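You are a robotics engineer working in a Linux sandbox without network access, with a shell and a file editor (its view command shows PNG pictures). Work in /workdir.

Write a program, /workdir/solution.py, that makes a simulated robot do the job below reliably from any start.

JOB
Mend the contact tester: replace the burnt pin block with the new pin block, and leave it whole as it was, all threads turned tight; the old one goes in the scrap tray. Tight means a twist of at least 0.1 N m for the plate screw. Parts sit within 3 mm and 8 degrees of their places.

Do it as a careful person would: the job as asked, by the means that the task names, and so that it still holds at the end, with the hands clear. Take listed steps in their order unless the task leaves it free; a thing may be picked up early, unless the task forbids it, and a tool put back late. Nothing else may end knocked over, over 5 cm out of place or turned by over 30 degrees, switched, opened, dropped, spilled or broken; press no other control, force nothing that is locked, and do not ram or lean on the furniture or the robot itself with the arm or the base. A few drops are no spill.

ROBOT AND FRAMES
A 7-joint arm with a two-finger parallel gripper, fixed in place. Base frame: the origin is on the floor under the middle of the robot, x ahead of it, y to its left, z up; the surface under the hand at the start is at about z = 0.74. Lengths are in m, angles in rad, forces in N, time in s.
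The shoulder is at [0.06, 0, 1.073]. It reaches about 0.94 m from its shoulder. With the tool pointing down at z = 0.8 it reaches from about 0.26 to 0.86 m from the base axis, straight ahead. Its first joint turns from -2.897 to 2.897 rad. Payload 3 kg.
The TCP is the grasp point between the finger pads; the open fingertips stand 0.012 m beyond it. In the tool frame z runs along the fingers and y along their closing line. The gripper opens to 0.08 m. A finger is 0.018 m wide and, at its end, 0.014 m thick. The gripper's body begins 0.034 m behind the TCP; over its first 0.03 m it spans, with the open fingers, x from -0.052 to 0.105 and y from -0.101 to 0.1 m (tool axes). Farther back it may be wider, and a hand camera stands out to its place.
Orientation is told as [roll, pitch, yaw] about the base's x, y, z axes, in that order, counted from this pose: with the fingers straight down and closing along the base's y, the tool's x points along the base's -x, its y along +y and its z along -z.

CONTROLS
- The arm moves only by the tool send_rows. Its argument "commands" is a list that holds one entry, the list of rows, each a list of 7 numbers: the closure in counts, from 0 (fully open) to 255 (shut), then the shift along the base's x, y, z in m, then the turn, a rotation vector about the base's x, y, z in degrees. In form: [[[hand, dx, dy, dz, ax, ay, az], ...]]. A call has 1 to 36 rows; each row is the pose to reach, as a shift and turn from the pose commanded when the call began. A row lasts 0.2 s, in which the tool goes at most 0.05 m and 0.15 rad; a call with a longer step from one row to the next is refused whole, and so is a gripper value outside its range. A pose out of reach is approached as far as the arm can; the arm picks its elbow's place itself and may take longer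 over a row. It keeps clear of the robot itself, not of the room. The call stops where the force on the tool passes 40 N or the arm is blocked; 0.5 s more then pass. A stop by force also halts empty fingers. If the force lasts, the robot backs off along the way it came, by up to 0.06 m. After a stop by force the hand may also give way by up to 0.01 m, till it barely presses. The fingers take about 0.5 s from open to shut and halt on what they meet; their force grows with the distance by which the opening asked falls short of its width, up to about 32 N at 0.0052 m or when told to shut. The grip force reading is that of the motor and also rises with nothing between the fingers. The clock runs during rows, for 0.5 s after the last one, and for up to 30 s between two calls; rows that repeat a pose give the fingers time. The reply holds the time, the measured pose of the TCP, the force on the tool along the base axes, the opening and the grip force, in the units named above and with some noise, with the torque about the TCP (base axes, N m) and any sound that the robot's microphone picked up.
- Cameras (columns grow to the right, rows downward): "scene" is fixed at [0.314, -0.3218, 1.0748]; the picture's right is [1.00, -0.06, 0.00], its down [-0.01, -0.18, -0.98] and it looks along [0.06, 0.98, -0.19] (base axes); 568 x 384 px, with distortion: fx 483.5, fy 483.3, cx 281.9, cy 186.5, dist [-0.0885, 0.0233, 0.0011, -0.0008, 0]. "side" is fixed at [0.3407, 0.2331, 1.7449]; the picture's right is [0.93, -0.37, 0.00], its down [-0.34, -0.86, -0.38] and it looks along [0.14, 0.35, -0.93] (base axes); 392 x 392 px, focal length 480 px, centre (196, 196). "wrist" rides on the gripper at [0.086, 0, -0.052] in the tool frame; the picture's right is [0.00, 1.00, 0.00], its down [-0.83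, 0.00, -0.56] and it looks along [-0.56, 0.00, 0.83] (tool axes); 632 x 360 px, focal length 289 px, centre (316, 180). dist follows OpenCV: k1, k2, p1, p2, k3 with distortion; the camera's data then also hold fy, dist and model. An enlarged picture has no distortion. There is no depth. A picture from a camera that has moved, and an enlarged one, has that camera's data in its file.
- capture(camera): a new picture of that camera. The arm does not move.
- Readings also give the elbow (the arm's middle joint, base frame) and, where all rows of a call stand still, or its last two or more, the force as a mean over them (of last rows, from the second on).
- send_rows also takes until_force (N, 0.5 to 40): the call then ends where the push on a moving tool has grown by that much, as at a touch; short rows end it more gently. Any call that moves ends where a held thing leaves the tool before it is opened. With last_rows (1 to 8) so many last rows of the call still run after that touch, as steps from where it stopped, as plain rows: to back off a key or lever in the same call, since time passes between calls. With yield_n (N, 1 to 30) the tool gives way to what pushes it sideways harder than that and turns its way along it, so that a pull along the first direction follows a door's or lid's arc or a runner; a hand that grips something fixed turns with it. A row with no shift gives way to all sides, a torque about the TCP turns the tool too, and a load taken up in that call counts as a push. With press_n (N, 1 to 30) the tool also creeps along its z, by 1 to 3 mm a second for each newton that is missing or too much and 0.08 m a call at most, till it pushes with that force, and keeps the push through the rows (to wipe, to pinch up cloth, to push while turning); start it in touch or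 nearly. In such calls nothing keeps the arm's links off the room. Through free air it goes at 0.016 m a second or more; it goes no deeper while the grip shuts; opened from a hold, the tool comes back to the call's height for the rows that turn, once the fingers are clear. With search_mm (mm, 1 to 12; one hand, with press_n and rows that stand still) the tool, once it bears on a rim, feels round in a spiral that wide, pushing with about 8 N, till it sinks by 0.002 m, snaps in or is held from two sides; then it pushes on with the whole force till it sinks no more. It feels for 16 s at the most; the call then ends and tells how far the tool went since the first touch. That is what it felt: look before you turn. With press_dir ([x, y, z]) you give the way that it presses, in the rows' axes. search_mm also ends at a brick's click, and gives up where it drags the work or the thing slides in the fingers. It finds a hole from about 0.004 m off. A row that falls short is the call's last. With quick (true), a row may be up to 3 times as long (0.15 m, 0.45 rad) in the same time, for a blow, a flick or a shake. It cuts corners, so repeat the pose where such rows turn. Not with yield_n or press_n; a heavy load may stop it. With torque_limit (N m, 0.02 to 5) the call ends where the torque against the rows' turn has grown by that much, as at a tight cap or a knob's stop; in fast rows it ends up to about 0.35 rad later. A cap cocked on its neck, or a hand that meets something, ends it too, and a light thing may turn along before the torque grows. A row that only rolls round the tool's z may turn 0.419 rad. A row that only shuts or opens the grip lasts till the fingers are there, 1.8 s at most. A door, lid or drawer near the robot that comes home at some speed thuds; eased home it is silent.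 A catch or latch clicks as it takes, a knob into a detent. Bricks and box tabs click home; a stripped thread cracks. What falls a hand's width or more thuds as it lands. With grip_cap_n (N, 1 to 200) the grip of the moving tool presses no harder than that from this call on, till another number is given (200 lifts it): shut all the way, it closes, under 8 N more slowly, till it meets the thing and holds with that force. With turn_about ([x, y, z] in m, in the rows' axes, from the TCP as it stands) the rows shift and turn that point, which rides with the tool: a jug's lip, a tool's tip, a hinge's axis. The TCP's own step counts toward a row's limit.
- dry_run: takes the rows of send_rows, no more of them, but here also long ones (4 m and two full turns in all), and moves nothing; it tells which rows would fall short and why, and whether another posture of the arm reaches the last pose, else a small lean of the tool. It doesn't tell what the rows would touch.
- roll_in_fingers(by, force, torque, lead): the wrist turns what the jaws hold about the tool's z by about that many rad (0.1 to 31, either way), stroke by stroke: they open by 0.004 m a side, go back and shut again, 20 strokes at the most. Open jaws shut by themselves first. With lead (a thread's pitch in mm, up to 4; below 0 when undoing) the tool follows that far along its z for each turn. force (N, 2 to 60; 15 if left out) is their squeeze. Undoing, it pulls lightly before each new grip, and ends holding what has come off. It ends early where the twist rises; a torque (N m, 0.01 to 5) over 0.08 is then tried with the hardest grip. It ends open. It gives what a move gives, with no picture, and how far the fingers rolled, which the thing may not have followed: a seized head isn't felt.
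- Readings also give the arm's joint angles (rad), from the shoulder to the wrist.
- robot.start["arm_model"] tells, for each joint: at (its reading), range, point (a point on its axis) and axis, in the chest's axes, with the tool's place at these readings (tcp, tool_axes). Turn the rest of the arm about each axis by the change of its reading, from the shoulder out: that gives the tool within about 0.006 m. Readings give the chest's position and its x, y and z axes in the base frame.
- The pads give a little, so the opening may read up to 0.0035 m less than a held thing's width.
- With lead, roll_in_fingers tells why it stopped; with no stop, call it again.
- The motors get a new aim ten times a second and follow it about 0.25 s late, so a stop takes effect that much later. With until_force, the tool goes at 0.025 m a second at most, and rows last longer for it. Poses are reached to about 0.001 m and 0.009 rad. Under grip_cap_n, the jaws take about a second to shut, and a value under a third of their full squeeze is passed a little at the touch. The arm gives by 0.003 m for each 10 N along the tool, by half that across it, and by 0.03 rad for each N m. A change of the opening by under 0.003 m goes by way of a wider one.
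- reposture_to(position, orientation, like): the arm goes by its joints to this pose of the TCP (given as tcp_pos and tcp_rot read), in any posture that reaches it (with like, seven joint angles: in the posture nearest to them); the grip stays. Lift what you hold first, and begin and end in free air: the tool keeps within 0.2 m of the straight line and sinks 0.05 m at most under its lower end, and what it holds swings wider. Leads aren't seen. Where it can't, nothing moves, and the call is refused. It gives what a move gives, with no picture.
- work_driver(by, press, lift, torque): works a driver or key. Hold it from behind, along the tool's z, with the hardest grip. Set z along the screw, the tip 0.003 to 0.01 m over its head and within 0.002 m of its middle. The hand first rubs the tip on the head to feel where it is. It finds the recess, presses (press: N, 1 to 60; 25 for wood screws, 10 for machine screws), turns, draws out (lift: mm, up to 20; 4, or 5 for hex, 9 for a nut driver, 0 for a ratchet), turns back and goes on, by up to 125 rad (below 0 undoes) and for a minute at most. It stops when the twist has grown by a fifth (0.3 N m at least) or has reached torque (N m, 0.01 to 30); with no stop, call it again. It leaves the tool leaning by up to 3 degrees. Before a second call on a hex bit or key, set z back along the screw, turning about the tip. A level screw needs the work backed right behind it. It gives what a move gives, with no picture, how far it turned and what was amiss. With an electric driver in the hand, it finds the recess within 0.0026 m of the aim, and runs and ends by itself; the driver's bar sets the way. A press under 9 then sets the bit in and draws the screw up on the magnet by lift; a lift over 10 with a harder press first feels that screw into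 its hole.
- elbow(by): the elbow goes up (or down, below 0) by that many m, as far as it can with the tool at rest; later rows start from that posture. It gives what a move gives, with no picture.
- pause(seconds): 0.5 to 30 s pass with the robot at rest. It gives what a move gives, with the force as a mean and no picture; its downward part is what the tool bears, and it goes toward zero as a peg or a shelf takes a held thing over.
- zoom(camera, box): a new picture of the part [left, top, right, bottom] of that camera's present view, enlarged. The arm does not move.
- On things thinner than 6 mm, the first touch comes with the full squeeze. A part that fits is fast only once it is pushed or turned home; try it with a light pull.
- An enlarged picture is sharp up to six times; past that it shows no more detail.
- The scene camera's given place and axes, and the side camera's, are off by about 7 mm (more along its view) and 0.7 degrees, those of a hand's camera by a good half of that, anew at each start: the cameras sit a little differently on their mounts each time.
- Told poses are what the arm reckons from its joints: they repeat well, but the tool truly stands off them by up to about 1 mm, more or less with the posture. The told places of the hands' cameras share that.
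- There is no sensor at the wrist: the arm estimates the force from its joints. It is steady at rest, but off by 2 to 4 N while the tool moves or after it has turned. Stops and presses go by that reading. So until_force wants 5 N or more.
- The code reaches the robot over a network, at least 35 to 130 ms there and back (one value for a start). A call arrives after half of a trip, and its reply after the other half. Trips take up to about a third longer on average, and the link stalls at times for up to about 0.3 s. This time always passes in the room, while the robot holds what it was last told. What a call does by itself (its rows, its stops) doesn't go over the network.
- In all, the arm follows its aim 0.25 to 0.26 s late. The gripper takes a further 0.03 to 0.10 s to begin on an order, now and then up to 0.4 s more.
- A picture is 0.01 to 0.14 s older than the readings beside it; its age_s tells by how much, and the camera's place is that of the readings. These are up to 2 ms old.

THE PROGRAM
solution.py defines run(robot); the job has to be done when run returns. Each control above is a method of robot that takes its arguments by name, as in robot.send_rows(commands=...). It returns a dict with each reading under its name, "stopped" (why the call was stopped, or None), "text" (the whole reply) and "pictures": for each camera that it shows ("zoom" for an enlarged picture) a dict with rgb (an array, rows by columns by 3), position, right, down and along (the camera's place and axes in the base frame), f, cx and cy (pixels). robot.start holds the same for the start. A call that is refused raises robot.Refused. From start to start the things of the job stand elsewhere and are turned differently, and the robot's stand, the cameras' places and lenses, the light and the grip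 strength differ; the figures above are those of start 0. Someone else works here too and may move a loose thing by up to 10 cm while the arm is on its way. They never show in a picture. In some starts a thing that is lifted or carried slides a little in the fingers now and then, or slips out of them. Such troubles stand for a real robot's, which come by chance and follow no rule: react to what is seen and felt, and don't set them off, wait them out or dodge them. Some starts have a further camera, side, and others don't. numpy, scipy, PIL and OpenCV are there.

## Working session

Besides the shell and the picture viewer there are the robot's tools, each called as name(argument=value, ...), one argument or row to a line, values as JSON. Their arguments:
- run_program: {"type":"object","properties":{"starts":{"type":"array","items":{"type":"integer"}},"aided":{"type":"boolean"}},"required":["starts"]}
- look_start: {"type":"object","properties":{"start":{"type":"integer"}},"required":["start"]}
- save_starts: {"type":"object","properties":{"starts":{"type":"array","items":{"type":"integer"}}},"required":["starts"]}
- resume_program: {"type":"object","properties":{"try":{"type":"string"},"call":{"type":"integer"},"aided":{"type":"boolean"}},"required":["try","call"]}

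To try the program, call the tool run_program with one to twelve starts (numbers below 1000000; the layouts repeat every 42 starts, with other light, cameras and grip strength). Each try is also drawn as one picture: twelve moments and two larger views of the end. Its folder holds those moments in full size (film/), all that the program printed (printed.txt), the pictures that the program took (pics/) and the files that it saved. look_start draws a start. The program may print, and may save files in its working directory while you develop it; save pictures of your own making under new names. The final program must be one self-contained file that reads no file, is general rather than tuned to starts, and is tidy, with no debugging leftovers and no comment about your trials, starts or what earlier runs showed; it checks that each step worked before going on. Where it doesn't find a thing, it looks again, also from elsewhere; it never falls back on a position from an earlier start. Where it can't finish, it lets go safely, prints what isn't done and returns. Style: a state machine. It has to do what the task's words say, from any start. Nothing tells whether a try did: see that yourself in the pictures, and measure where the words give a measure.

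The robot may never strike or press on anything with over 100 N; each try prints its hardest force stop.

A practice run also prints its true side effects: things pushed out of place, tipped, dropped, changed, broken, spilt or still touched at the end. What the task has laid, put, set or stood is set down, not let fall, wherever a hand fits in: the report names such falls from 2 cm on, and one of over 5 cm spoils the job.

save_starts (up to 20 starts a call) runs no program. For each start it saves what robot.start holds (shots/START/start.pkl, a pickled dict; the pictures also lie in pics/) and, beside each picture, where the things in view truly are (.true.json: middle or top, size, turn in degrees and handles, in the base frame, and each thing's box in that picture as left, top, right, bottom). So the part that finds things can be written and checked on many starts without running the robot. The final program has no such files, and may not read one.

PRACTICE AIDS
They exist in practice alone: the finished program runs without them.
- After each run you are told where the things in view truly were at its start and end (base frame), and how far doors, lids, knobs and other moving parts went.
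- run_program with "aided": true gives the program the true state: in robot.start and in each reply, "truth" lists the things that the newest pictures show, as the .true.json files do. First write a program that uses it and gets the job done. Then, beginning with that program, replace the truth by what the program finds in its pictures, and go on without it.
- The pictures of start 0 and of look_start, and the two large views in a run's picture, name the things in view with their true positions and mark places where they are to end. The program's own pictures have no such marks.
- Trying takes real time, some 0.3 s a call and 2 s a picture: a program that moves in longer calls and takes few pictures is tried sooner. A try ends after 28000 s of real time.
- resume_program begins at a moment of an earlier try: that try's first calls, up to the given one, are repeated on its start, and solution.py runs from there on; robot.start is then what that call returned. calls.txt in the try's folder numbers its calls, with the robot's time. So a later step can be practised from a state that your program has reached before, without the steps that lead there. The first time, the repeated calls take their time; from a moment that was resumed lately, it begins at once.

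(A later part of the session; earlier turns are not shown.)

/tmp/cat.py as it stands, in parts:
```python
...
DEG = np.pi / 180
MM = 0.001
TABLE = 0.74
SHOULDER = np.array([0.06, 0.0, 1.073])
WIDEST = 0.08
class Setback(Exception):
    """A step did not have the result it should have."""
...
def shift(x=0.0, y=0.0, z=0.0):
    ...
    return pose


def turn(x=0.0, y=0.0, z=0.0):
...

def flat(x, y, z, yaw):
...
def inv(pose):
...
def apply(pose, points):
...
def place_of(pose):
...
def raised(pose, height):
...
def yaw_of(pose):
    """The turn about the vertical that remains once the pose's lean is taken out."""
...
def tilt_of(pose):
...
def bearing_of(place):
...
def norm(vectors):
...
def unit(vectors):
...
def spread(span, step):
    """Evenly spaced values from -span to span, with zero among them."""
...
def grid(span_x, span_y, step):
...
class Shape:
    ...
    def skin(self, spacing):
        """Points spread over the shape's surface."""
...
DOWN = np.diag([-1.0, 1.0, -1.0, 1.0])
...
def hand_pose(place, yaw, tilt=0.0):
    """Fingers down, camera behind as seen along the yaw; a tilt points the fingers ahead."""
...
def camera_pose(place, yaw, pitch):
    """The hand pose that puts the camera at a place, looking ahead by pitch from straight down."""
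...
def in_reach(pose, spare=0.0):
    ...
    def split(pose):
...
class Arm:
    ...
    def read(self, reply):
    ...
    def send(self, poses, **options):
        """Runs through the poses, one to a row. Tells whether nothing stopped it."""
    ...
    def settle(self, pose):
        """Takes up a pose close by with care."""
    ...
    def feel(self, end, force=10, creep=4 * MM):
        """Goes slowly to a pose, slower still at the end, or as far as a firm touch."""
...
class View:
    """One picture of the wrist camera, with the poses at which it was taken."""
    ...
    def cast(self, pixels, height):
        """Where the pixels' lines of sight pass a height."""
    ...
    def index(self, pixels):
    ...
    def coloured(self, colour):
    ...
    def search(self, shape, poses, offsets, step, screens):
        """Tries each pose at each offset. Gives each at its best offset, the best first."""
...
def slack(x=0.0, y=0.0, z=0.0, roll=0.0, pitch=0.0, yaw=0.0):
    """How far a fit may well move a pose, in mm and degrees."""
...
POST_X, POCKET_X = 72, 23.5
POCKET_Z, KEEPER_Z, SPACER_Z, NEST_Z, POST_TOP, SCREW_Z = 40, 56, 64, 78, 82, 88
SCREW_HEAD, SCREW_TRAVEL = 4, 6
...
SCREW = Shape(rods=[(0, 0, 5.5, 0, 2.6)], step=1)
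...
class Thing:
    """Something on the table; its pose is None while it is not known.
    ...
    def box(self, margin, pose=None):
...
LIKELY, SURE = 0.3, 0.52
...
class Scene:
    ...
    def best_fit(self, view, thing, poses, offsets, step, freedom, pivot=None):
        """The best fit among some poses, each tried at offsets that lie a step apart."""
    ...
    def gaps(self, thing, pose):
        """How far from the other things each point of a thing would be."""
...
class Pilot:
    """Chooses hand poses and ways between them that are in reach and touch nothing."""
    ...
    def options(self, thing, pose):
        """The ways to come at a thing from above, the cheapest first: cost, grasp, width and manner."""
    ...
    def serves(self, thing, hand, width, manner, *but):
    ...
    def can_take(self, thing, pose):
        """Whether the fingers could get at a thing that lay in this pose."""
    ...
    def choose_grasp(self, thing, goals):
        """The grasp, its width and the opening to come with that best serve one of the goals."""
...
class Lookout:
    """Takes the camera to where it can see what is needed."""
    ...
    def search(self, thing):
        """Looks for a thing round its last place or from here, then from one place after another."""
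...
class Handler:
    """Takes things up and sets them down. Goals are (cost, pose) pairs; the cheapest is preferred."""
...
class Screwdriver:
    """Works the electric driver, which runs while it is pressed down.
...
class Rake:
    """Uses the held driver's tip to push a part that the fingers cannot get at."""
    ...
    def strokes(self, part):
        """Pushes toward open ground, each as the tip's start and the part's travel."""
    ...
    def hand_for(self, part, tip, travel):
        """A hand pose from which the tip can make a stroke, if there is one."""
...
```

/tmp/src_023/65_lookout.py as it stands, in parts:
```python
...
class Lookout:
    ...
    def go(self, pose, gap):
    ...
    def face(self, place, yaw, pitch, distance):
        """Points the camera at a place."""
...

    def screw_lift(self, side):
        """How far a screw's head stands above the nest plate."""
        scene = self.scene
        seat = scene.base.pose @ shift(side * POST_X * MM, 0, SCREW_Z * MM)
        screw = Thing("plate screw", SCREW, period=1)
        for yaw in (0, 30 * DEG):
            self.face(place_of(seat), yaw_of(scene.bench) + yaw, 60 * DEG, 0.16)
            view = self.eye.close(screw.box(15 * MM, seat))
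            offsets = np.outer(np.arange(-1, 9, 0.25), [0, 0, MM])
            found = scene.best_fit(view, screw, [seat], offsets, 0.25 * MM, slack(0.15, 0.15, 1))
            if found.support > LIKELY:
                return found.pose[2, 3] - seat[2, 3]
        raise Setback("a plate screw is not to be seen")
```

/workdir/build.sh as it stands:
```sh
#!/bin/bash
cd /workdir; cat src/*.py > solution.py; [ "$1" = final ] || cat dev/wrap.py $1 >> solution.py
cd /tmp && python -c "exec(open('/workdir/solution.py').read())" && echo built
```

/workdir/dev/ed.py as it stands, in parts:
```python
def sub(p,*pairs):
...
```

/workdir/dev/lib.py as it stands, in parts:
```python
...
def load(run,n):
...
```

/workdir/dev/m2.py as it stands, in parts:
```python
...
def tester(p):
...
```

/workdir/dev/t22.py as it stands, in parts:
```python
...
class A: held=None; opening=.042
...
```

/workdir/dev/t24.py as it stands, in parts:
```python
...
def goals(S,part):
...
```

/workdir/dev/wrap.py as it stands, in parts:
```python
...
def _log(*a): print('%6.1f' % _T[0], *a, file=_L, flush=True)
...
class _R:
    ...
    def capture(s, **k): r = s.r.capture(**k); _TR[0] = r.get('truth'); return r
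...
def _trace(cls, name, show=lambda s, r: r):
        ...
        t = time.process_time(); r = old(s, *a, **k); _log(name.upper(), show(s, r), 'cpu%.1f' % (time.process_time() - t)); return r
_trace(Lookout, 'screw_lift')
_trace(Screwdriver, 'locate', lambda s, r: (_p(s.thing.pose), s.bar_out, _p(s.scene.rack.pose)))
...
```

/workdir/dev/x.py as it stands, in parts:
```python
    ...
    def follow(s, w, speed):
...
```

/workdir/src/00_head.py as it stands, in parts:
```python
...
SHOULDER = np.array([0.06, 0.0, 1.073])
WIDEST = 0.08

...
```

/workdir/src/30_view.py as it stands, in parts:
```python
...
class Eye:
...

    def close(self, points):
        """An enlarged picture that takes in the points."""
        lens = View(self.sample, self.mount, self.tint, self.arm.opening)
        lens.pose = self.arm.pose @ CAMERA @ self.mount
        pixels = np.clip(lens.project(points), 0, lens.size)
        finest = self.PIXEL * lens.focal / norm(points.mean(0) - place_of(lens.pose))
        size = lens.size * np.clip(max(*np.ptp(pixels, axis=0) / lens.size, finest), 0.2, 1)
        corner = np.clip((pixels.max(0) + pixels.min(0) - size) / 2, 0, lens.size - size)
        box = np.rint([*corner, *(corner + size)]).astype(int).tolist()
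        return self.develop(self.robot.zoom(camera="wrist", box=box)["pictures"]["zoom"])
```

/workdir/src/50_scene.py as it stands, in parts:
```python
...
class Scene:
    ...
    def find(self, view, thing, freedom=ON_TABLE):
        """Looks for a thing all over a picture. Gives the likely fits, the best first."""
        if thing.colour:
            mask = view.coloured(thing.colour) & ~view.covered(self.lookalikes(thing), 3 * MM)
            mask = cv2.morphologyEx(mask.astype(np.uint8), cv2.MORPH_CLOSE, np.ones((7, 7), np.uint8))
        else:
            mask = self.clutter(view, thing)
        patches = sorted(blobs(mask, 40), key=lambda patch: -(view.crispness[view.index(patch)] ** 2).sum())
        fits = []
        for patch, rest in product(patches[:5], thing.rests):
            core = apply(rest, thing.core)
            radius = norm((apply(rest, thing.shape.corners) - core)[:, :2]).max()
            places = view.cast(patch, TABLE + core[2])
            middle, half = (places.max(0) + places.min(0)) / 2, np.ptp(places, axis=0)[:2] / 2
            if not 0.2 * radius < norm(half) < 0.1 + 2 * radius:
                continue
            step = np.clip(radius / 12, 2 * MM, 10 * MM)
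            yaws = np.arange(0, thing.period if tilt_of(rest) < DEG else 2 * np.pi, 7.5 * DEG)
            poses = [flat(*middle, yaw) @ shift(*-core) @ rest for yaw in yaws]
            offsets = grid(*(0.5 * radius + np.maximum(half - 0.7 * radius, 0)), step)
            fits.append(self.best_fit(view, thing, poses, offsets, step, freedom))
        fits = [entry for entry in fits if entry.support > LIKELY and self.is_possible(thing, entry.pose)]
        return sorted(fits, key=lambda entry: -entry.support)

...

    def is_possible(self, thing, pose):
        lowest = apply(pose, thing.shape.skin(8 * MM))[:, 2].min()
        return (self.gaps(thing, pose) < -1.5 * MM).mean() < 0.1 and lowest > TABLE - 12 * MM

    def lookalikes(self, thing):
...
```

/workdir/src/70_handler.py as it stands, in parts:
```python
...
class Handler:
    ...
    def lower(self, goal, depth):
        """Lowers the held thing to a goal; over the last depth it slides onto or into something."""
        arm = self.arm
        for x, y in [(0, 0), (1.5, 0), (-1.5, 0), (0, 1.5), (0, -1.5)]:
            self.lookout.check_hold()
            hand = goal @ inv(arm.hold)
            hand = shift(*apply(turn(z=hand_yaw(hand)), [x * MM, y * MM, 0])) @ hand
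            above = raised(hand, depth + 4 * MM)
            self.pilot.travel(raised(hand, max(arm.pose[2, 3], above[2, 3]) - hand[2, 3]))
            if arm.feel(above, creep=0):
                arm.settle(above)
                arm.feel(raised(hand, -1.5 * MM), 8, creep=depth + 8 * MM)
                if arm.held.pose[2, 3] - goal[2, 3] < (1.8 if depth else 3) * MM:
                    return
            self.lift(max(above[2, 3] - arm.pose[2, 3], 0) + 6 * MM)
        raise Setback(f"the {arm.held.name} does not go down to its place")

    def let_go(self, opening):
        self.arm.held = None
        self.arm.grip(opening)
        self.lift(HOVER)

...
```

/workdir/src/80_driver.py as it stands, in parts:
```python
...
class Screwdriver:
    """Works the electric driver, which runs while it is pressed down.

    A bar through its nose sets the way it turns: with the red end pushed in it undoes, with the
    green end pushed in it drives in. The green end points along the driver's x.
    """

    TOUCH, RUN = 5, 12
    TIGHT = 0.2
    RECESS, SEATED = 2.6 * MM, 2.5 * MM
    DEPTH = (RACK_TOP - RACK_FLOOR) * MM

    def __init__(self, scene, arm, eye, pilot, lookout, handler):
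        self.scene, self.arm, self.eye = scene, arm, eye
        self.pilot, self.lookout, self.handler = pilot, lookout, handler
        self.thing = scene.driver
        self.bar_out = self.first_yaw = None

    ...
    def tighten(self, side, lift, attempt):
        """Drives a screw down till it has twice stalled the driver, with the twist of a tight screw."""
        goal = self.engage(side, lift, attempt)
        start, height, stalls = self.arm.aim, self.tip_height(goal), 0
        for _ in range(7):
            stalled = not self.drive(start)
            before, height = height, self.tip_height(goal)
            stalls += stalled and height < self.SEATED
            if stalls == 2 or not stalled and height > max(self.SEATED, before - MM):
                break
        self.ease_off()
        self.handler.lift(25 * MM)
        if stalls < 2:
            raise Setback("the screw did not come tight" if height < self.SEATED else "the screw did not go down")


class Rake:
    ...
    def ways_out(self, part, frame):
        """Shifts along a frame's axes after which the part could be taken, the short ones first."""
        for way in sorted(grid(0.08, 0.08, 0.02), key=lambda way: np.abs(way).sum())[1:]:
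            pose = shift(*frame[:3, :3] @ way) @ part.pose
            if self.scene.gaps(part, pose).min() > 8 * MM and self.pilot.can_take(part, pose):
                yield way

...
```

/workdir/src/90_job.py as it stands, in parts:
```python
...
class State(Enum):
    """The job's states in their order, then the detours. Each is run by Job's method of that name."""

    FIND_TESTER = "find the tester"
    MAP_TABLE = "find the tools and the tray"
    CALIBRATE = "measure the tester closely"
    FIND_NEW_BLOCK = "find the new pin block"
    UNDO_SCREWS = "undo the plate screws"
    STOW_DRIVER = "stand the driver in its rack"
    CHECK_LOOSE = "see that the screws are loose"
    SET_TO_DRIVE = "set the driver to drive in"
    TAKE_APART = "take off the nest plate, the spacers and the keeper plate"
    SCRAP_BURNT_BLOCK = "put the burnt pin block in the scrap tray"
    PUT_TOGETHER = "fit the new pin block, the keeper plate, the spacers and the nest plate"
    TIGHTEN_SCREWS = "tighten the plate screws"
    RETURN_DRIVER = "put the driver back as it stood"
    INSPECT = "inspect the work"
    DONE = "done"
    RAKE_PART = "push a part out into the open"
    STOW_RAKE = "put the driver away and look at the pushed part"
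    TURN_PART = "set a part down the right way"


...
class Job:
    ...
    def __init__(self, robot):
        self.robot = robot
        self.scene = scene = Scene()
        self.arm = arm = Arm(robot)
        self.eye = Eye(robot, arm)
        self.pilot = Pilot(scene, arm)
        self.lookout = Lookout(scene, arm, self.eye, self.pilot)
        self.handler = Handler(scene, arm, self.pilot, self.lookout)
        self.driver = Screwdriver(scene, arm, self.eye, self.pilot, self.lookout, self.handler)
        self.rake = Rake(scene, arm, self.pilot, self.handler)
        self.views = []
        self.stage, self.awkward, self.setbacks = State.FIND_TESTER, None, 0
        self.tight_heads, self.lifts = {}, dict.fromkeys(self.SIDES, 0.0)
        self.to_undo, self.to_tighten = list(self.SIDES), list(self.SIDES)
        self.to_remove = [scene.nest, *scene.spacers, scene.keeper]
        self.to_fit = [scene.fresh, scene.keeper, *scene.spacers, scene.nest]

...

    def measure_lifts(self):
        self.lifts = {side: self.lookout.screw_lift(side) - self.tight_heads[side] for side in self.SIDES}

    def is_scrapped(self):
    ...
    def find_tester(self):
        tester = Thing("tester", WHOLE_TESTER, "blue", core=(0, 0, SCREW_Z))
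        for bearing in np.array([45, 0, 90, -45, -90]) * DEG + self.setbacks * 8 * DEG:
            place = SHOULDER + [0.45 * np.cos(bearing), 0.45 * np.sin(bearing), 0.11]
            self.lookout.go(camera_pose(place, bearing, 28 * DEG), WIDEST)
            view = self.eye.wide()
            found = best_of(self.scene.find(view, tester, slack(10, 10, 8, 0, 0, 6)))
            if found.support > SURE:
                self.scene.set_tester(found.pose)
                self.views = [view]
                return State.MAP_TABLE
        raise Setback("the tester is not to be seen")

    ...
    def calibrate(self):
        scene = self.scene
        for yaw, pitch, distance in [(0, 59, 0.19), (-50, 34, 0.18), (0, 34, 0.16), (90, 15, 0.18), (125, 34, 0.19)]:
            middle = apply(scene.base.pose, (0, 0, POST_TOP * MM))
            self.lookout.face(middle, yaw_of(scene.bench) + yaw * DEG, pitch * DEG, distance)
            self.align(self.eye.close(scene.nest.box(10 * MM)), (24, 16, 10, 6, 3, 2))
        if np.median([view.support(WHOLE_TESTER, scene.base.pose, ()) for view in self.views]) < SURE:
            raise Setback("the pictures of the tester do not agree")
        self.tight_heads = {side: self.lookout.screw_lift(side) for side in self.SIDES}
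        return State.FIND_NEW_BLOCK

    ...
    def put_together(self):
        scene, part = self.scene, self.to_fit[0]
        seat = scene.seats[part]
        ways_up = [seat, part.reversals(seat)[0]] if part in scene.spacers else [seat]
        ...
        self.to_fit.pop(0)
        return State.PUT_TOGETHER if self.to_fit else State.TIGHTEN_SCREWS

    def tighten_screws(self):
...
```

```bash
cd /workdir/dev; cp -r ../src /tmp/src_024; cat ed.py mk.py; python - <<'E'
from ed import *
sub('50',("if entry.support > LIKELY and self.is_possible(thing, entry.pose)]","if entry.support > LIKELY and not self.overlaps(thing, entry.pose)]"),
('''    def is_possible(self, thing, pose):
        lowest = apply(pose, thing.shape.skin(8 * MM))[:, 2].min()
        return (self.gaps(thing, pose) < -1.5 * MM).mean() < 0.1 and lowest > TABLE - 12 * MM
''','''    def overlaps(self, thing, pose):
        return (self.gaps(thing, pose) < -1.5 * MM).mean() > 0.1

    def is_possible(self, thing, pose):
        return apply(pose, thing.shape.skin(8 * MM))[:, 2].min() > TABLE - 12 * MM and not self.overlaps(thing, pose)
'''))
sub('30',('''    def close(self, points):''','''    def coloured_places(self, colour, height):
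        """Where the fixed camera sees a colour, if what shows it lies at this height."""
        view = View(self.robot.capture(camera="scene")["pictures"]["scene"], np.eye(4), self.tint, WIDEST)
        return view.cast(np.argwhere(view.coloured(colour))[:, ::-1], height)

    def close(self, points):'''))
sub('90',('''        for bearing in np.array([45, 0, 90, -45, -90]) * DEG + self.setbacks * 8 * DEG:
            place = SHOULDER + [0.45 * np.cos(bearing), 0.45 * np.sin(bearing), 0.11]
            self.lookout.go(camera_pose(place, bearing, 28 * DEG), WIDEST)
''','''        blue = self.eye.coloured_places(tester.colour, TABLE + tester.core[2])
        bearing = bearing_of(np.median([*blue[norm(blue - SHOULDER) < REACH], place_of(self.arm.pose)], axis=0))
        place = apply(flat(*SHOULDER, bearing), (0.45 - 0.02 * self.setbacks, 0, 0.11))
        for yaw, pitch in [(0, 28), (35, 40), (-35, 40), (75, 45), (-75, 45)]:
            self.lookout.go(camera_pose(place, bearing + yaw * DEG, pitch * DEG), WIDEST)
'''),
('''    TIGHTEN_SCREWS = "tighten''','''    CHECK_SCREWS = "see that the screws stand in their threads"
    TIGHTEN_SCREWS = "tighten'''),
('''        self.lifts = {side: self.lookout.screw_lift(side) - self.tight_heads[side] for side in self.SIDES}
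''','''        """Notes how far the screws stand up from being tight, and how far aside."""
        for side in self.SIDES:
            offset = self.lookout.screw_head(side) - self.tight_heads[side]
            self.lifts[side], self.strays[side] = offset[2], norm(offset[:2])
'''),
("self.tight_heads, self.lifts = {}, dict","self.tight_heads, self.strays, self.lifts = {}, {}, dict"),
("{side: self.lookout.screw_lift(side) for","{side: self.lookout.screw_head(side) for"),
('''        return State.PUT_TOGETHER if self.to_fit else State.TIGHTEN_SCREWS
''','''        return State.PUT_TOGETHER if self.to_fit else State.CHECK_SCREWS

    def check_screws(self):
        self.measure_screws()
        if max(self.strays.values()) < 2 * MM and max(self.lifts.values()) < (SCREW_TRAVEL + 2.8) * MM:
            return State.TIGHTEN_SCREWS
        self.to_fit = [self.scene.nest]
        return State.PUT_TOGETHER
'''))
s=open('../src/90_job.py').read().replace('measure_lifts','measure_screws'); open('../src/90_job.py','w').write(s)
sub('00',("WIDEST = 0.08","REACH, WIDEST = 0.94, 0.08"))
s=open('../src/65_lookout.py').read(); i=s.index('    def screw_lift')
s=s[:i]+'''    def screw_head(self, side):
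        """Where a screw's head is: it is found from above, then along that line of sight from the front."""
        screw = Thing("plate screw", SCREW, period=1)
        screw.pose = seat = self.scene.base.pose @ shift(side * POST_X * MM, 0, (SCREW_Z + SCREW_TRAVEL / 2) * MM)
        offsets = grid(9 * MM, 9 * MM, 0.5 * MM)
        for pitch, freedom in [(15, slack(1, 1, 0.15)), (60, slack(0.3, 0.3, 1))]:
            for yaw in (0, 30):
                self.face(place_of(seat), yaw_of(self.scene.bench) + yaw * DEG, pitch * DEG, 0.16)
                view = self.eye.close(screw.box(15 * MM, seat))
                found = self.scene.best_fit(view, screw, [screw.pose], offsets, 0.3 * MM, freedom)
                if found.support > LIKELY:
                    screw.pose = found.pose
                    break
            else:
                raise Setback("a plate screw is not to be seen")
            offsets = np.outer(spread(8 * MM, 0.25 * MM), unit(place_of(screw.pose) - place_of(view.pose)))
        return place_of(screw.pose)


'''
open('../src/65_lookout.py','w').write(s)
sub('70',('''                arm.settle(above)
''','''                arm.settle(above)
                if depth and arm.held is self.scene.nest:
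                    self.stir(raised(hand, depth - 2 * MM))
'''),
('''    def let_go(''','''    def stir(self, hand):
        """Circles round a pose, ever closer, so that the screws that hang from a plate find their holes."""
        radii = np.minimum(np.arange(1, 25) / 3, np.linspace(1.15, 0, 24)).clip(0, 1) * 2.2 * MM
        if self.arm.feel(hand, 8, creep=10 * MM):
            self.arm.send([shift(*apply(turn(z=row * 45 * DEG), (radius, 0, 0))) @ hand
                           for row, radius in enumerate(radii)], until_force=12)
            self.arm.settle(hand)

    def let_go('''))
s=open('wrap.py').read().replace("_trace(Lookout, 'screw_lift')","_trace(Lookout, 'screw_head', lambda s, r: apply(inv(s.scene.base.pose), r) / MM)"); open('wrap.py','w').write(s)
E
./L 024_38 | tail -40; cat t24.py t22.py
```

```text
def sub(p,*pairs):
    import glob
    p=glob.glob('/workdir/src/'+p+'*')[0]; s=open(p).read()
    for a,b in pairs:
        assert s.count(a)==1,(p,a,s.count(a)); s=s.replace(a,b)
    open(p,'w').write(s)
def cut(p,a,b,new):
    import glob
    p=glob.glob('/workdir/src/'+p+'*')[0]; s=open(p).read()
    assert s.count(a)==1,(a,s.count(a)); i=s.index(a); j=s.index(b,i+1) if b else len(s)
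    open(p,'w').write(s[:i]+new+s[j:])
# mk.py x3.py 37=nest 6=tight ... -> dev/x.py with EXP chosen by the start's scene camera
import sys,pickle,numpy as np
keys={}
for a in sys.argv[2:]:
    s,n=a.split('='); d=pickle.load(open(f'/workdir/shots/{s}/start.pkl','rb'))
    keys[tuple(np.round(d['pictures']['scene']['position'],3).tolist())]=n
open('/workdir/dev/x.py','w').write(open(sys.argv[1]).read()+'''
_run0 = run
def run(robot):
    p = np.array(robot.start['pictures']['scene']['position'])
    for k, n in %r.items():
        if norm(p - k) < 0.002: print('EXPERIMENT', n); eval('x_' + n)
    _run0(robot)
'''%keys)
from t22 import *
def goals(S,part):
    seat=S.seats[part]; ways=[seat,part.reversals(seat)[0]] if part in S.spacers else [seat]
    return [(0.,S.base.pose@w@turn(z=y)) for w in ways for y in np.arange(0,359*DEG,max(part.period,45*DEG))]
def cg(P,part,G):
    t=time.time()
    try: g=P.choose_grasp(part,G); print('  grasp',six(g[0]@DOWN)[:3],'hand yaw %.0f tilt %.0f'%(yaw_of(inv(P.scene.base.pose)@part.pose@g[0]@DOWN)/DEG,tilt_of(part.pose@g[0]@DOWN)/DEG),g[1:],'%.1fs'%(time.time()-t)); return True
    except Awkward: print('  AWK %.1fs'%(time.time()-t))
if __name__=='__main__':
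  for s in (18,36):
    v,S,a,P=setup(f'023_start{s}'); print(s); D=Rake(S,a,P,None); part=S.fresh
    for i in range(5):
        a.held=None
        if cg(P,part,goals(S,part)): break
        t=time.time(); a.held=S.driver; a.hold=inv(hand_pose((0,0,.199),np.pi,20*DEG))
        for tip,tr in D.strokes(part):
            h=D.hand_for(part,tip,tr+4*MM*unit(tr)); print('  stroke',apply(inv(S.base.pose),tip)/MM,h is not None)
            if h is not None: part.pose=shift(*tr)@part.pose; print('  ->',six(inv(S.base.pose)@part.pose).round(),tilt_of(h@a.hold)//DEG,'%.1f'%(time.time()-t)); break
        else: print('none'); break
from lib import *
import re
class A: held=None; opening=.042
def setup(run):
    L=open(f'/workdir/runs/{run}/log.txt').read(); L=L[:L.index('STATE PUT_TOGETHER')]
    n=int(re.findall(r'PIC (\d+)',L)[-1]); v,S=load(run,n); a=A(); return v,S,a,Pilot(S,a)
if __name__=='__main__':
  for s in (5,18,38):
    v,S,a,P=setup(f'023_start{s}'); B=S.fresh.pose; print(s,six(inv(S.base.pose)@B),apply(inv(S.base.pose),SHOULDER)/MM)
    for tip in (3,9):
      print(' tip',tip)
      for yaw in range(-20,290,10):
        Y=yaw_of(S.base.pose)+yaw*DEG; sk=wrap(Y-yaw_of(B)-np.pi/2,np.pi)
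        w=min((24+18*abs(np.sin(sk)))/max(abs(np.cos(sk)),1e-3),(36+18*abs(np.cos(sk)))/max(abs(np.sin(sk)),1e-3))*MM
        ok=[]
        for t in range(-60,61,5):
            h=hand_pose([*place_of(B)[:2],TABLE+(tip+12*np.cos(t*DEG)+9*abs(np.sin(t*DEG)))*MM],Y,t*DEG)
            if P.can_lower(h,w+5*MM,1,S.fresh): ok.append(t)
        if ok: print('   yaw',yaw,'skew %.0f'%(sk/DEG),ok)bash: ./L: No such file or directory
```

```bash
cd /workdir; ./L 024_38 | grep -v FIT | tail -32; grep -n "PIC\|SETBACK" runs/024_start38/log.txt | tail -22 | cut -c1-80
```

```text
 345.6 LOWER ('first spacer', '[ 159.6 -149.6 1.5] y0.1 l[ 0.1 -0.3]')
 351.6 TAKE_APART => STATE TAKE_APART cpu1.0
 356.0 CHOOSE_GRASP (array([ 0. , 0. , 13.5]), (134.0), (0.0), (0.02, 0.034))
 374.0 HOLD second spacer [-0.5 -0.1 -0. ] [-0. 0.7 -0. ] origin [-0.3 -0.1 -0. ]
 382.2 LOWER ('second spacer', '[-159.7 -109.5 -0.4] y0.2 l[ 0.1 -0.2]')
 388.5 TAKE_APART => STATE TAKE_APART
 392.7 CHOOSE_GRASP (array([-4. , 0. , 13.2]), (179.0), (0.0), (0.04, 0.054))
 412.1 HOLD keeper plate [-0.6 -0.1 0.8] [0. 0.1 0.2] origin [-0.6 -0.1 0.8]
 419.3 LOWER ('keeper plate', '[ -0.2 -250. -0.9] y0.1 l[-0. -0.1]')
 425.5 TAKE_APART => STATE SCRAP_BURNT_BLOCK cpu1.2
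 425.5 CHOOSE_GRASP (array([ 0. , 0. , 20.3]), (179.0), (0.0), (0.036000000000000004, 0.05))
 446.5 HOLD burnt pin block [-0.8 -0. 0.5] [-0.1 -1.3 0.1] origin [-1.2 -0. 0.5]
 455.1 LOWER ('burnt pin block', '[200.6 -58.5 3.7] y-94.7 l[ 0.2 -0.2]')
 461.0 SCRAP_BURNT_BLOCK => STATE PUT_TOGETHER cpu1.6
 461.0 SETBACK there is no way to take hold of the new pin block as it lies
 469.0 LOCATE ('[202.2 69.6 5.3] y-89.5 l[-1.5 1.5]', 'red', '[202.9 70.1 -0.9] y-0.1 l[0. 0.]') cpu1.0
 469.0 CHOOSE_GRASP (array([ 0., 0., 199.]), (179.0), (19.0), (0.042, 0.056))
 523.3 RAKE_PART => STATE STOW_RAKE cpu13.8
 526.6 HOLD electric driver [ 1.1 -0.1 -0.7] [ 0. -0.6 -0. ] origin [-0.9 -0.1 0.1]
 536.1 LOWER ('electric driver', '[203. 70.1 52.1] y-82.5 l[0.1 0.1]')
 562.9 RIGHT_WAY_ROUND ('0.80', '[ 48.4 121.2 -0.5] y-178.4 l[ 0.7 -0.9]')
 562.9 STOW_RAKE => STATE PUT_TOGETHER cpu1.2
 562.9 SETBACK there is no way to take hold of the new pin block as it lies
 573.8 LOCATE ('[203. 70.6 5.2] y-90.4 l[-0.6 0.7]', 'red', '[202.9 70. -0.9] y-0.1 l[0. 0.]')
 573.8 CHOOSE_GRASP (array([ 0., 0., 199.]), (179.0), (15.0), (0.042, 0.056))
 590.7 SETBACK there is no way to get at the new pin block
 590.7 SETBACK there is no way to get at the new pin block
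 590.7 SETBACK there is no way to get at the new pin block
 590.7 SETBACK there is no way to get at the new pin block
 590.7 SETBACK there is no way to get at the new pin block
 622.1 HOLD electric driver [ 1.5 -0.1 -0.3] [-0.1 -1. -0. ] origin [-1.8 0.1 0.6]
 634.6 LOWER ('electric driver', '[203.2 70.7 52.9] y-82.2 l[ 0. -0.1]')
479: 412.1 PIC 49 f289 bias [-0.7 -0.   0. ]
493: 425.5 PIC 50 f311 bias [-0.7 -0.2  0.1]
499: 428.8 PIC 51 f534 bias [-0.6  0.1  0.1]
511: 446.5 PIC 52 f419 bias [-0.8 -0.1  0.1]
513: 446.5 PIC 53 f420 bias [-0.8 -0.1  0.2]
529: 461.0 PIC 54 f536 bias [-0.8 -0.3 -0.1]
532: 461.0 SETBACK there is no way to take hold of the new pin block as it lies
537: 465.9 PIC 55 f289 bias [-1.  -0.3  0.1]
540: 469.0 PIC 56 f289 bias [-0.6 -0.2  0. ]
572: 526.6 PIC 57 f289 bias [-0.7 -0.   0.1]
598: 553.9 PIC 58 f711 bias [-0.9 -0.2 -0.2]
601: 557.4 PIC 59 f820 bias [-0.7 -0.5  0.1]
604: 562.9 PIC 60 f520 bias [-0.5  0.1  0.1]
607: 562.9 SETBACK there is no way to take hold of the new pin block as it lies
610: 570.9 PIC 61 f289 bias [-0.7 -0.2  0.1]
613: 573.8 PIC 62 f289 bias [-0.9 -0.2  0.1]
631: 590.7 SETBACK there is no way to get at the new pin block
632: 590.7 SETBACK there is no way to get at the new pin block
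633: 590.7 SETBACK there is no way to get at the new pin block
634: 590.7 SETBACK there is no way to get at the new pin block
635: 590.7 SETBACK there is no way to get at the new pin block
638: 622.1 PIC 63 f289 bias [-0.7 -0.1 -0.1]
```

View /workdir/runs/024_start38/film.png

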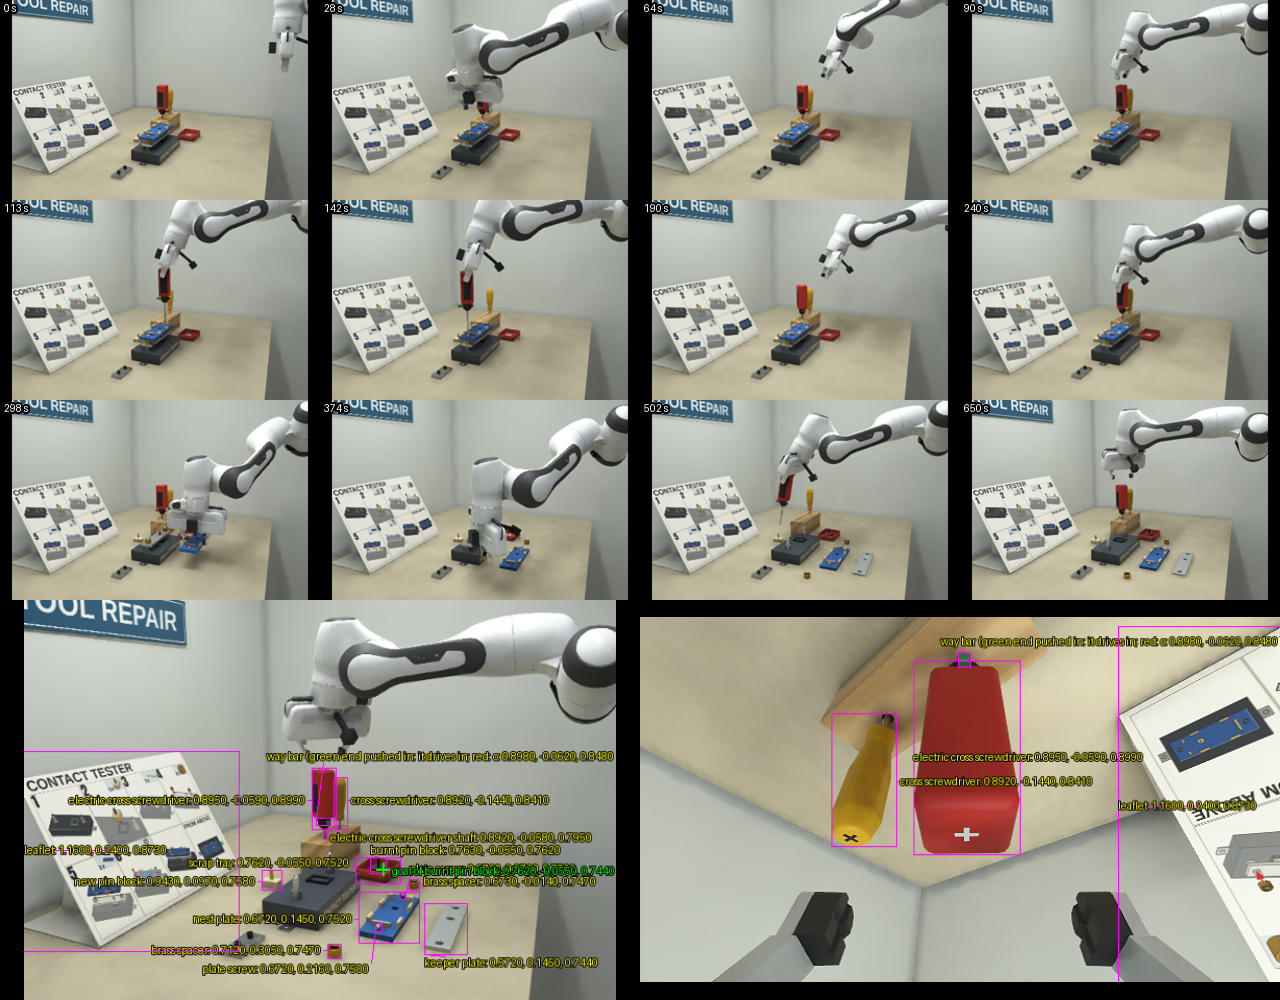

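```bash
cd /workdir/dev; cat > t27.py <<'E'
from t24 import *
for n in (55,62):
  v,S=load('024_start38',n); a=A(); P=Pilot(S,a); D=Rake(S,a,P,None); part=S.fresh
  print(six(inv(S.base.pose)@part.pose).round(), six(inv(S.base.pose)@S.leaflet.pose).round())
  a.held=S.driver
  import itertools
  st=list(itertools.islice(D.strokes(part),12))
  for tip,tr in st:
    o=[]
    for tilt in (8,16,24,32):
        a.hold=inv(hand_pose((0,0,.199),np.pi,tilt*DEG)); h=D.hand_for(part,tip,tr+4*MM*unit(tr)); o.append(h is not None and tilt_of(h@a.hold)//DEG)
    print('  stroke',apply(inv(S.base.pose),tip)//MM,S.base.pose[:3,:3].T@tr//MM,o)
E
python t27.py
```

```text
[  70.  122.    1.   -1.    1. -176.] [-95. 247.   0.  60.   1.   2.]
  stroke [ 88. 123.   4.] [-20.  -2.   0.] [np.float64(19.0), np.float64(9.0), np.float64(10.0), np.float64(0.0)]
  stroke [ 68. 147.   4.] [  1. -20.   0.] [np.float64(19.0), np.float64(19.0), np.float64(10.0), np.float64(10.0)]
  stroke [ 88. 123.   4.] [-29.  -2.   0.] [np.float64(19.0), np.float64(9.0), np.float64(10.0), np.float64(0.0)]
  stroke [ 68. 147.   4.] [  1. -20.   0.] [np.float64(19.0), np.float64(19.0), np.float64(10.0), np.float64(10.0)]
[  48.  121.   -0.    1.    1. -178.] [-95. 247.   0.  60.   1.   2.]
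```

```bash
cd /workdir/dev; cat > t28.py <<'E'
from t24 import *
from multiprocessing import Pool
v,S=load('024_start38',62); a=A(); P=Pilot(S,a); part=S.fresh
def f(uv):
    p=S.base.pose@flat(uv[0]*MM,uv[1]*MM,0,2*DEG)
    if S.gaps(part,p).min()<2*MM: return '#'
    if not P.can_take(part,p): return '.'
    part.pose=p
    try: P.choose_grasp(part,goals(S,part)); return 'O'
    except Awkward: return 'o'
us=range(-170,150,10)
t=time.time(); f((0,120)); print(time.time()-t, os.cpu_count())
with Pool(4) as p:
  for vv in range(120,30,-5): print('%4d'%vv,''.join(p.map(f,[(u,vv) for u in us])))
E
time python t28.py
```

```text
0.5403501987457275 2
 120 ...............................#
 115 ...............................#
 110 ...............................#
 105 ..................OOOOO........#
 100 ..................OOOOOO.......#
  95 ............OOOOOOOOOOOO.......#
  90 ..........OOOOOOOOOOOOOO.......#
  85 ..........OOOOOOOOOOOOOO..O....#
  80 ..........OOOOOOOO........OO...#
  75 ........#####################..#
  70 ..#...#######################..#
  65 ###...#######################..#
  60 ###...#######################..#
  55 ###...#######################..#
  50 ###...#######################..#
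  45 ###...#######################OO#
  40 ###...#######################OO#
  35 ###...#######################OO#
real	3m40.691s
user	7m3.552s
sys	0m0.167s
```

```bash
cd /workdir/dev; cat > t29.py <<'E'
from t24 import *
v,S=load('024_start38',62); a=A(); P=Pilot(S,a); part=S.fresh
B=S.base.pose
for p in (B@flat(48*MM,101*MM,0,2*DEG), B@shift(0,-.02)@inv(B)@part.pose, B@flat(48*MM,90*MM,0,2*DEG),B@shift(0,-.03)@inv(B)@part.pose):
    print(six(inv(B)@p))
    for c,g,w,m in P.options(part,p):
        if P.serves(part,p@g,w,m,part): print('  ',round(c,1),six(g@DOWN)[:3].round(),yaw_of(inv(B)@p@g@DOWN)//DEG,tilt_of(p@g@DOWN)//DEG,m.room,m.aside,[s for s in range(0,40,2) if in_reach(p@g,s*MM)][-1])
E
python t29.py
```

```text
[ 48. 101.   0.   0.   0.   2.]
   4.4 [-12.  -6.  23.] -89.0 25.0 1.5 -0.012 2
   4.4 [-24.  -6.  23.] -89.0 25.0 1.5 -0.024 2
[  48.42  101.22   -0.48    1.36    1.06 -178.39]
[48. 90.  0.  0.  0.  2.]
   4.4 [-12.   6.  23.] -89.0 25.0 1.5 -0.012 2
   6.4 [-12. -12.  24.] -89.0 21.0 1.5 -0.012 12
   6.4 [-24. -12.  24.] -89.0 21.0 1.5 -0.024 10
   6.6 [-12. -12.  24.] -89.0 18.0 1.5 -0.012 4
   6.6 [-24. -12.  24.] -89.0 18.0 1.5 -0.024 4
[  48.42   91.22   -0.48    1.36    1.06 -178.39]
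   6.6 [12. 12. 24.] -89.0 18.0 1.5 -0.012 4
   6.6 [24. 12. 24.] -89.0 18.0 1.5 -0.024 4
```

```bash
cd /workdir; for r in runs/01[6-9]_* runs/02*; do echo "$(basename $r): $(grep -h 'no longer' $r/log.txt 2>/dev/null| sed -E 's/ +/ /g; s/SETBACK the //; s/ is no longer.*//' | tr '\n' ';')"; done | grep ';'; ls -d runs/01[6-9]_* runs/02* | wc -l; grep -h "HOLD" runs/02[034]*/log.txt | python -c "
import sys,re,numpy as np,collections
d=collections.defaultdict(list)
for l in sys.stdin:
    n=re.search(r'HOLD (.*?) \[',l).group(1); v=[np.array(x.split(),float) for x in re.findall(r'\[(.*?)\]',l)]
    d[n].append((np.linalg.norm(v[0]),np.linalg.norm(v[1])))
for n,v in d.items():
    v=np.array(v); print(n,len(v),np.sort(v[:,0])[-6:].round(1),np.sort(v[:,1])[-6:].round(1))
"; ./L 024_9 | grep -v "FIT" | tail -22
```

```text
017_start4:  450.4 keeper plate;
019_start4:  331.8 first spacer; 704.2 nest plate;
020_start1:  549.3 second spacer;
023_start16:  404.5 keeper plate;
023_start35:  446.4 new pin block;
023_start4:  353.3 first spacer;
023_start7:  585.9 second spacer;
024_start10:  255.5 nest plate;
024_start6:  315.6 nest plate;
024_start9:  114.2 electric driver;
36
electric driver 132 [ 9.1  9.7 10.3 12.2 12.8 13.8] [1.2 1.5 2.2 2.4 2.5 2.6]
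nest plate 37 [0.9 0.9 0.9 1.  1.1 1.4] [0.4 0.5 0.5 0.5 1.2 3.1]
first spacer 36 [4.3 4.9 4.9 5.4 6.5 8. ] [1.8 2.8 2.9 4.2 4.2 4.7]
second spacer 34 [0.9 1.  1.3 1.7 2.2 4.5] [1.  1.  1.  1.  1.1 4. ]
keeper plate 38 [1.5 1.6 2.  2.  2.9 5.6] [0.4 0.4 0.5 0.5 0.5 0.6]
burnt pin block 19 [0.9 1.1 1.2 1.6 2.2 3.3] [1.7 1.9 2.  2.  2.3 2.4]
new pin block 17 [0.7 0.8 0.8 1.  1.1 2.9] [1.6 1.8 2.1 2.6 2.6 3.1]
 61.8 FIND_NEW_BLOCK => STATE UNDO_SCREWS cpu11.6
 68.7 LOCATE ('[202.6 70. 5.8] y89.9 l[ 0.4 -0. ]', 'red', '[202.4 69.1 0.6] y-0.0 l[0. 0.]')
 91.3 LOCATE ('[202.8 69.6 6.2] y91.0 l[-1.3 0. ]', 'green', '[202.8 70.1 0.6] y-0.0 l[0. 0.]')
 91.3 CHOOSE_GRASP (array([ 0., 0., 199.]), (0.0), (7.0), (0.042, 0.056))
 110.0 DROPPED
 114.2 SETBACK the electric driver is no longer in the fingers
 125.6 RUN ('HUNT 0.58', '[-133.4 107.2 33.3] y10.0 l[-10.4 90.4]') cpu8.9
 148.1 RIGHT_WAY_ROUND ('0.47', '[-132.4 107.3 35.1] y8.4 l[-10.6 91.4]')
 165.2 RIGHT_WAY_ROUND ('0.27', '[151.5 45.7 14. ] y-70.4 l[85.1 30.3]')
 187.2 SETBACK the electric driver is not to be seen
 198.8 RUN ('HUNT 0.39', '[189.4 133.1 27.9] y-119.5 l[ 11.4 -85.3]') cpu9.7
 222.2 RIGHT_WAY_ROUND ('0.25', '[182.5 136.3 6.2] y-116.9 l[ 12. -77.1]')
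 247.9 SETBACK the electric driver is not to be seen
 259.2 RUN ('HUNT 0.29', '[-124.4 119.3 79. ] y22.7 l[-12.2 94.1]') cpu11.4
 297.0 SETBACK the electric driver is not to be seen
 308.1 RUN ('HUNT 0.33', '[183.3 145.7 -0.8] y-164.8 l[ 11.7 -73.4]') cpu10.5
 332.4 RIGHT_WAY_ROUND ('0.34', '[182.1 141.2 -6.7] y7.9 l[ 9.4 -75.5]')
 358.2 SETBACK the electric driver is not to be seen
 369.5 RUN ('HUNT 0.40', '[187.6 146.7 20. ] y-138.4 l[ 10.8 -87.4]') cpu8.9
 392.0 RIGHT_WAY_ROUND ('0.38', '[181.6 145. 2.1] y36.1 l[ 9.2 -80.4]')
 409.1 RIGHT_WAY_ROUND ('0.26', '[151.9 45.7 4.3] y110.4 l[81.6 28.8]')
 431.1 SETBACK the electric driver is not to be seen
```

```bash
cd /workdir/dev; python - <<'E'
from ed import *
sub('80',("grid(0.08, 0.08, 0.02)","grid(0.08, 0.08, 0.01)"),("pose).min() > 8 * MM and","pose).min() > 6 * MM and"),
("    TIGHT = 0.2\n","    TIGHT, STALLS = 0.2, 3\n"),("stalls == 2 or","stalls == self.STALLS or"),("if stalls < 2:","if stalls < self.STALLS:"),("for _ in range(7):\n            stalled","for _ in range(6 + self.STALLS):\n            stalled"),
("till it has twice stalled the driver,","till it stalls the driver time and again,"))
E
cat > x4.py <<'E'

def _scr(j, tag):
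    o = []
    for t in _TR[0] or []:
        if t['name'] == 'plate screw': o.append('%s t%s y%s' % (apply(inv(j.scene.base.pose), t['centre']) / MM, t['tilt'], t['yaw']))
    _log('TRUE', tag, *sorted(o))
_od = Screwdriver.drive
def _drive(s, start):
    r = _od(s, start); _J[0].robot.capture(camera='scene'); _scr(_J[0], (s.arm.stopped or 'free')[11:28]); return r
Screwdriver.drive = _drive
Screwdriver.STALLS = 4
_oh = Lookout.screw_head
def _head(s, side): r = _oh(s, side); _scr(_J[0], 'head'); return r
Lookout.screw_head = _head
def x_lean(x, y):
    old, n = Handler.stir, []
    def stir(s, hand):
        n.append(1)
        if len(n) > 1: return old(s, hand)
        off = s.scene.base.pose[:3, :3] @ [x * MM, y * MM, 0]
        s.arm.follow([shift(*off) @ raised(hand, 5 * MM)], .02); s.arm.feel(shift(*off) @ raised(hand, -MM), 8, creep=.01); s.arm.follow([raised(hand, -MM)], .01)
    Handler.stir = stir
E
python mk.py x4.py 8='lean(3,0)' 6='lean(-2,2)' 37='lean(0,-3)'; cd ..; ./build.sh dev/x.py
```

```text
built
```

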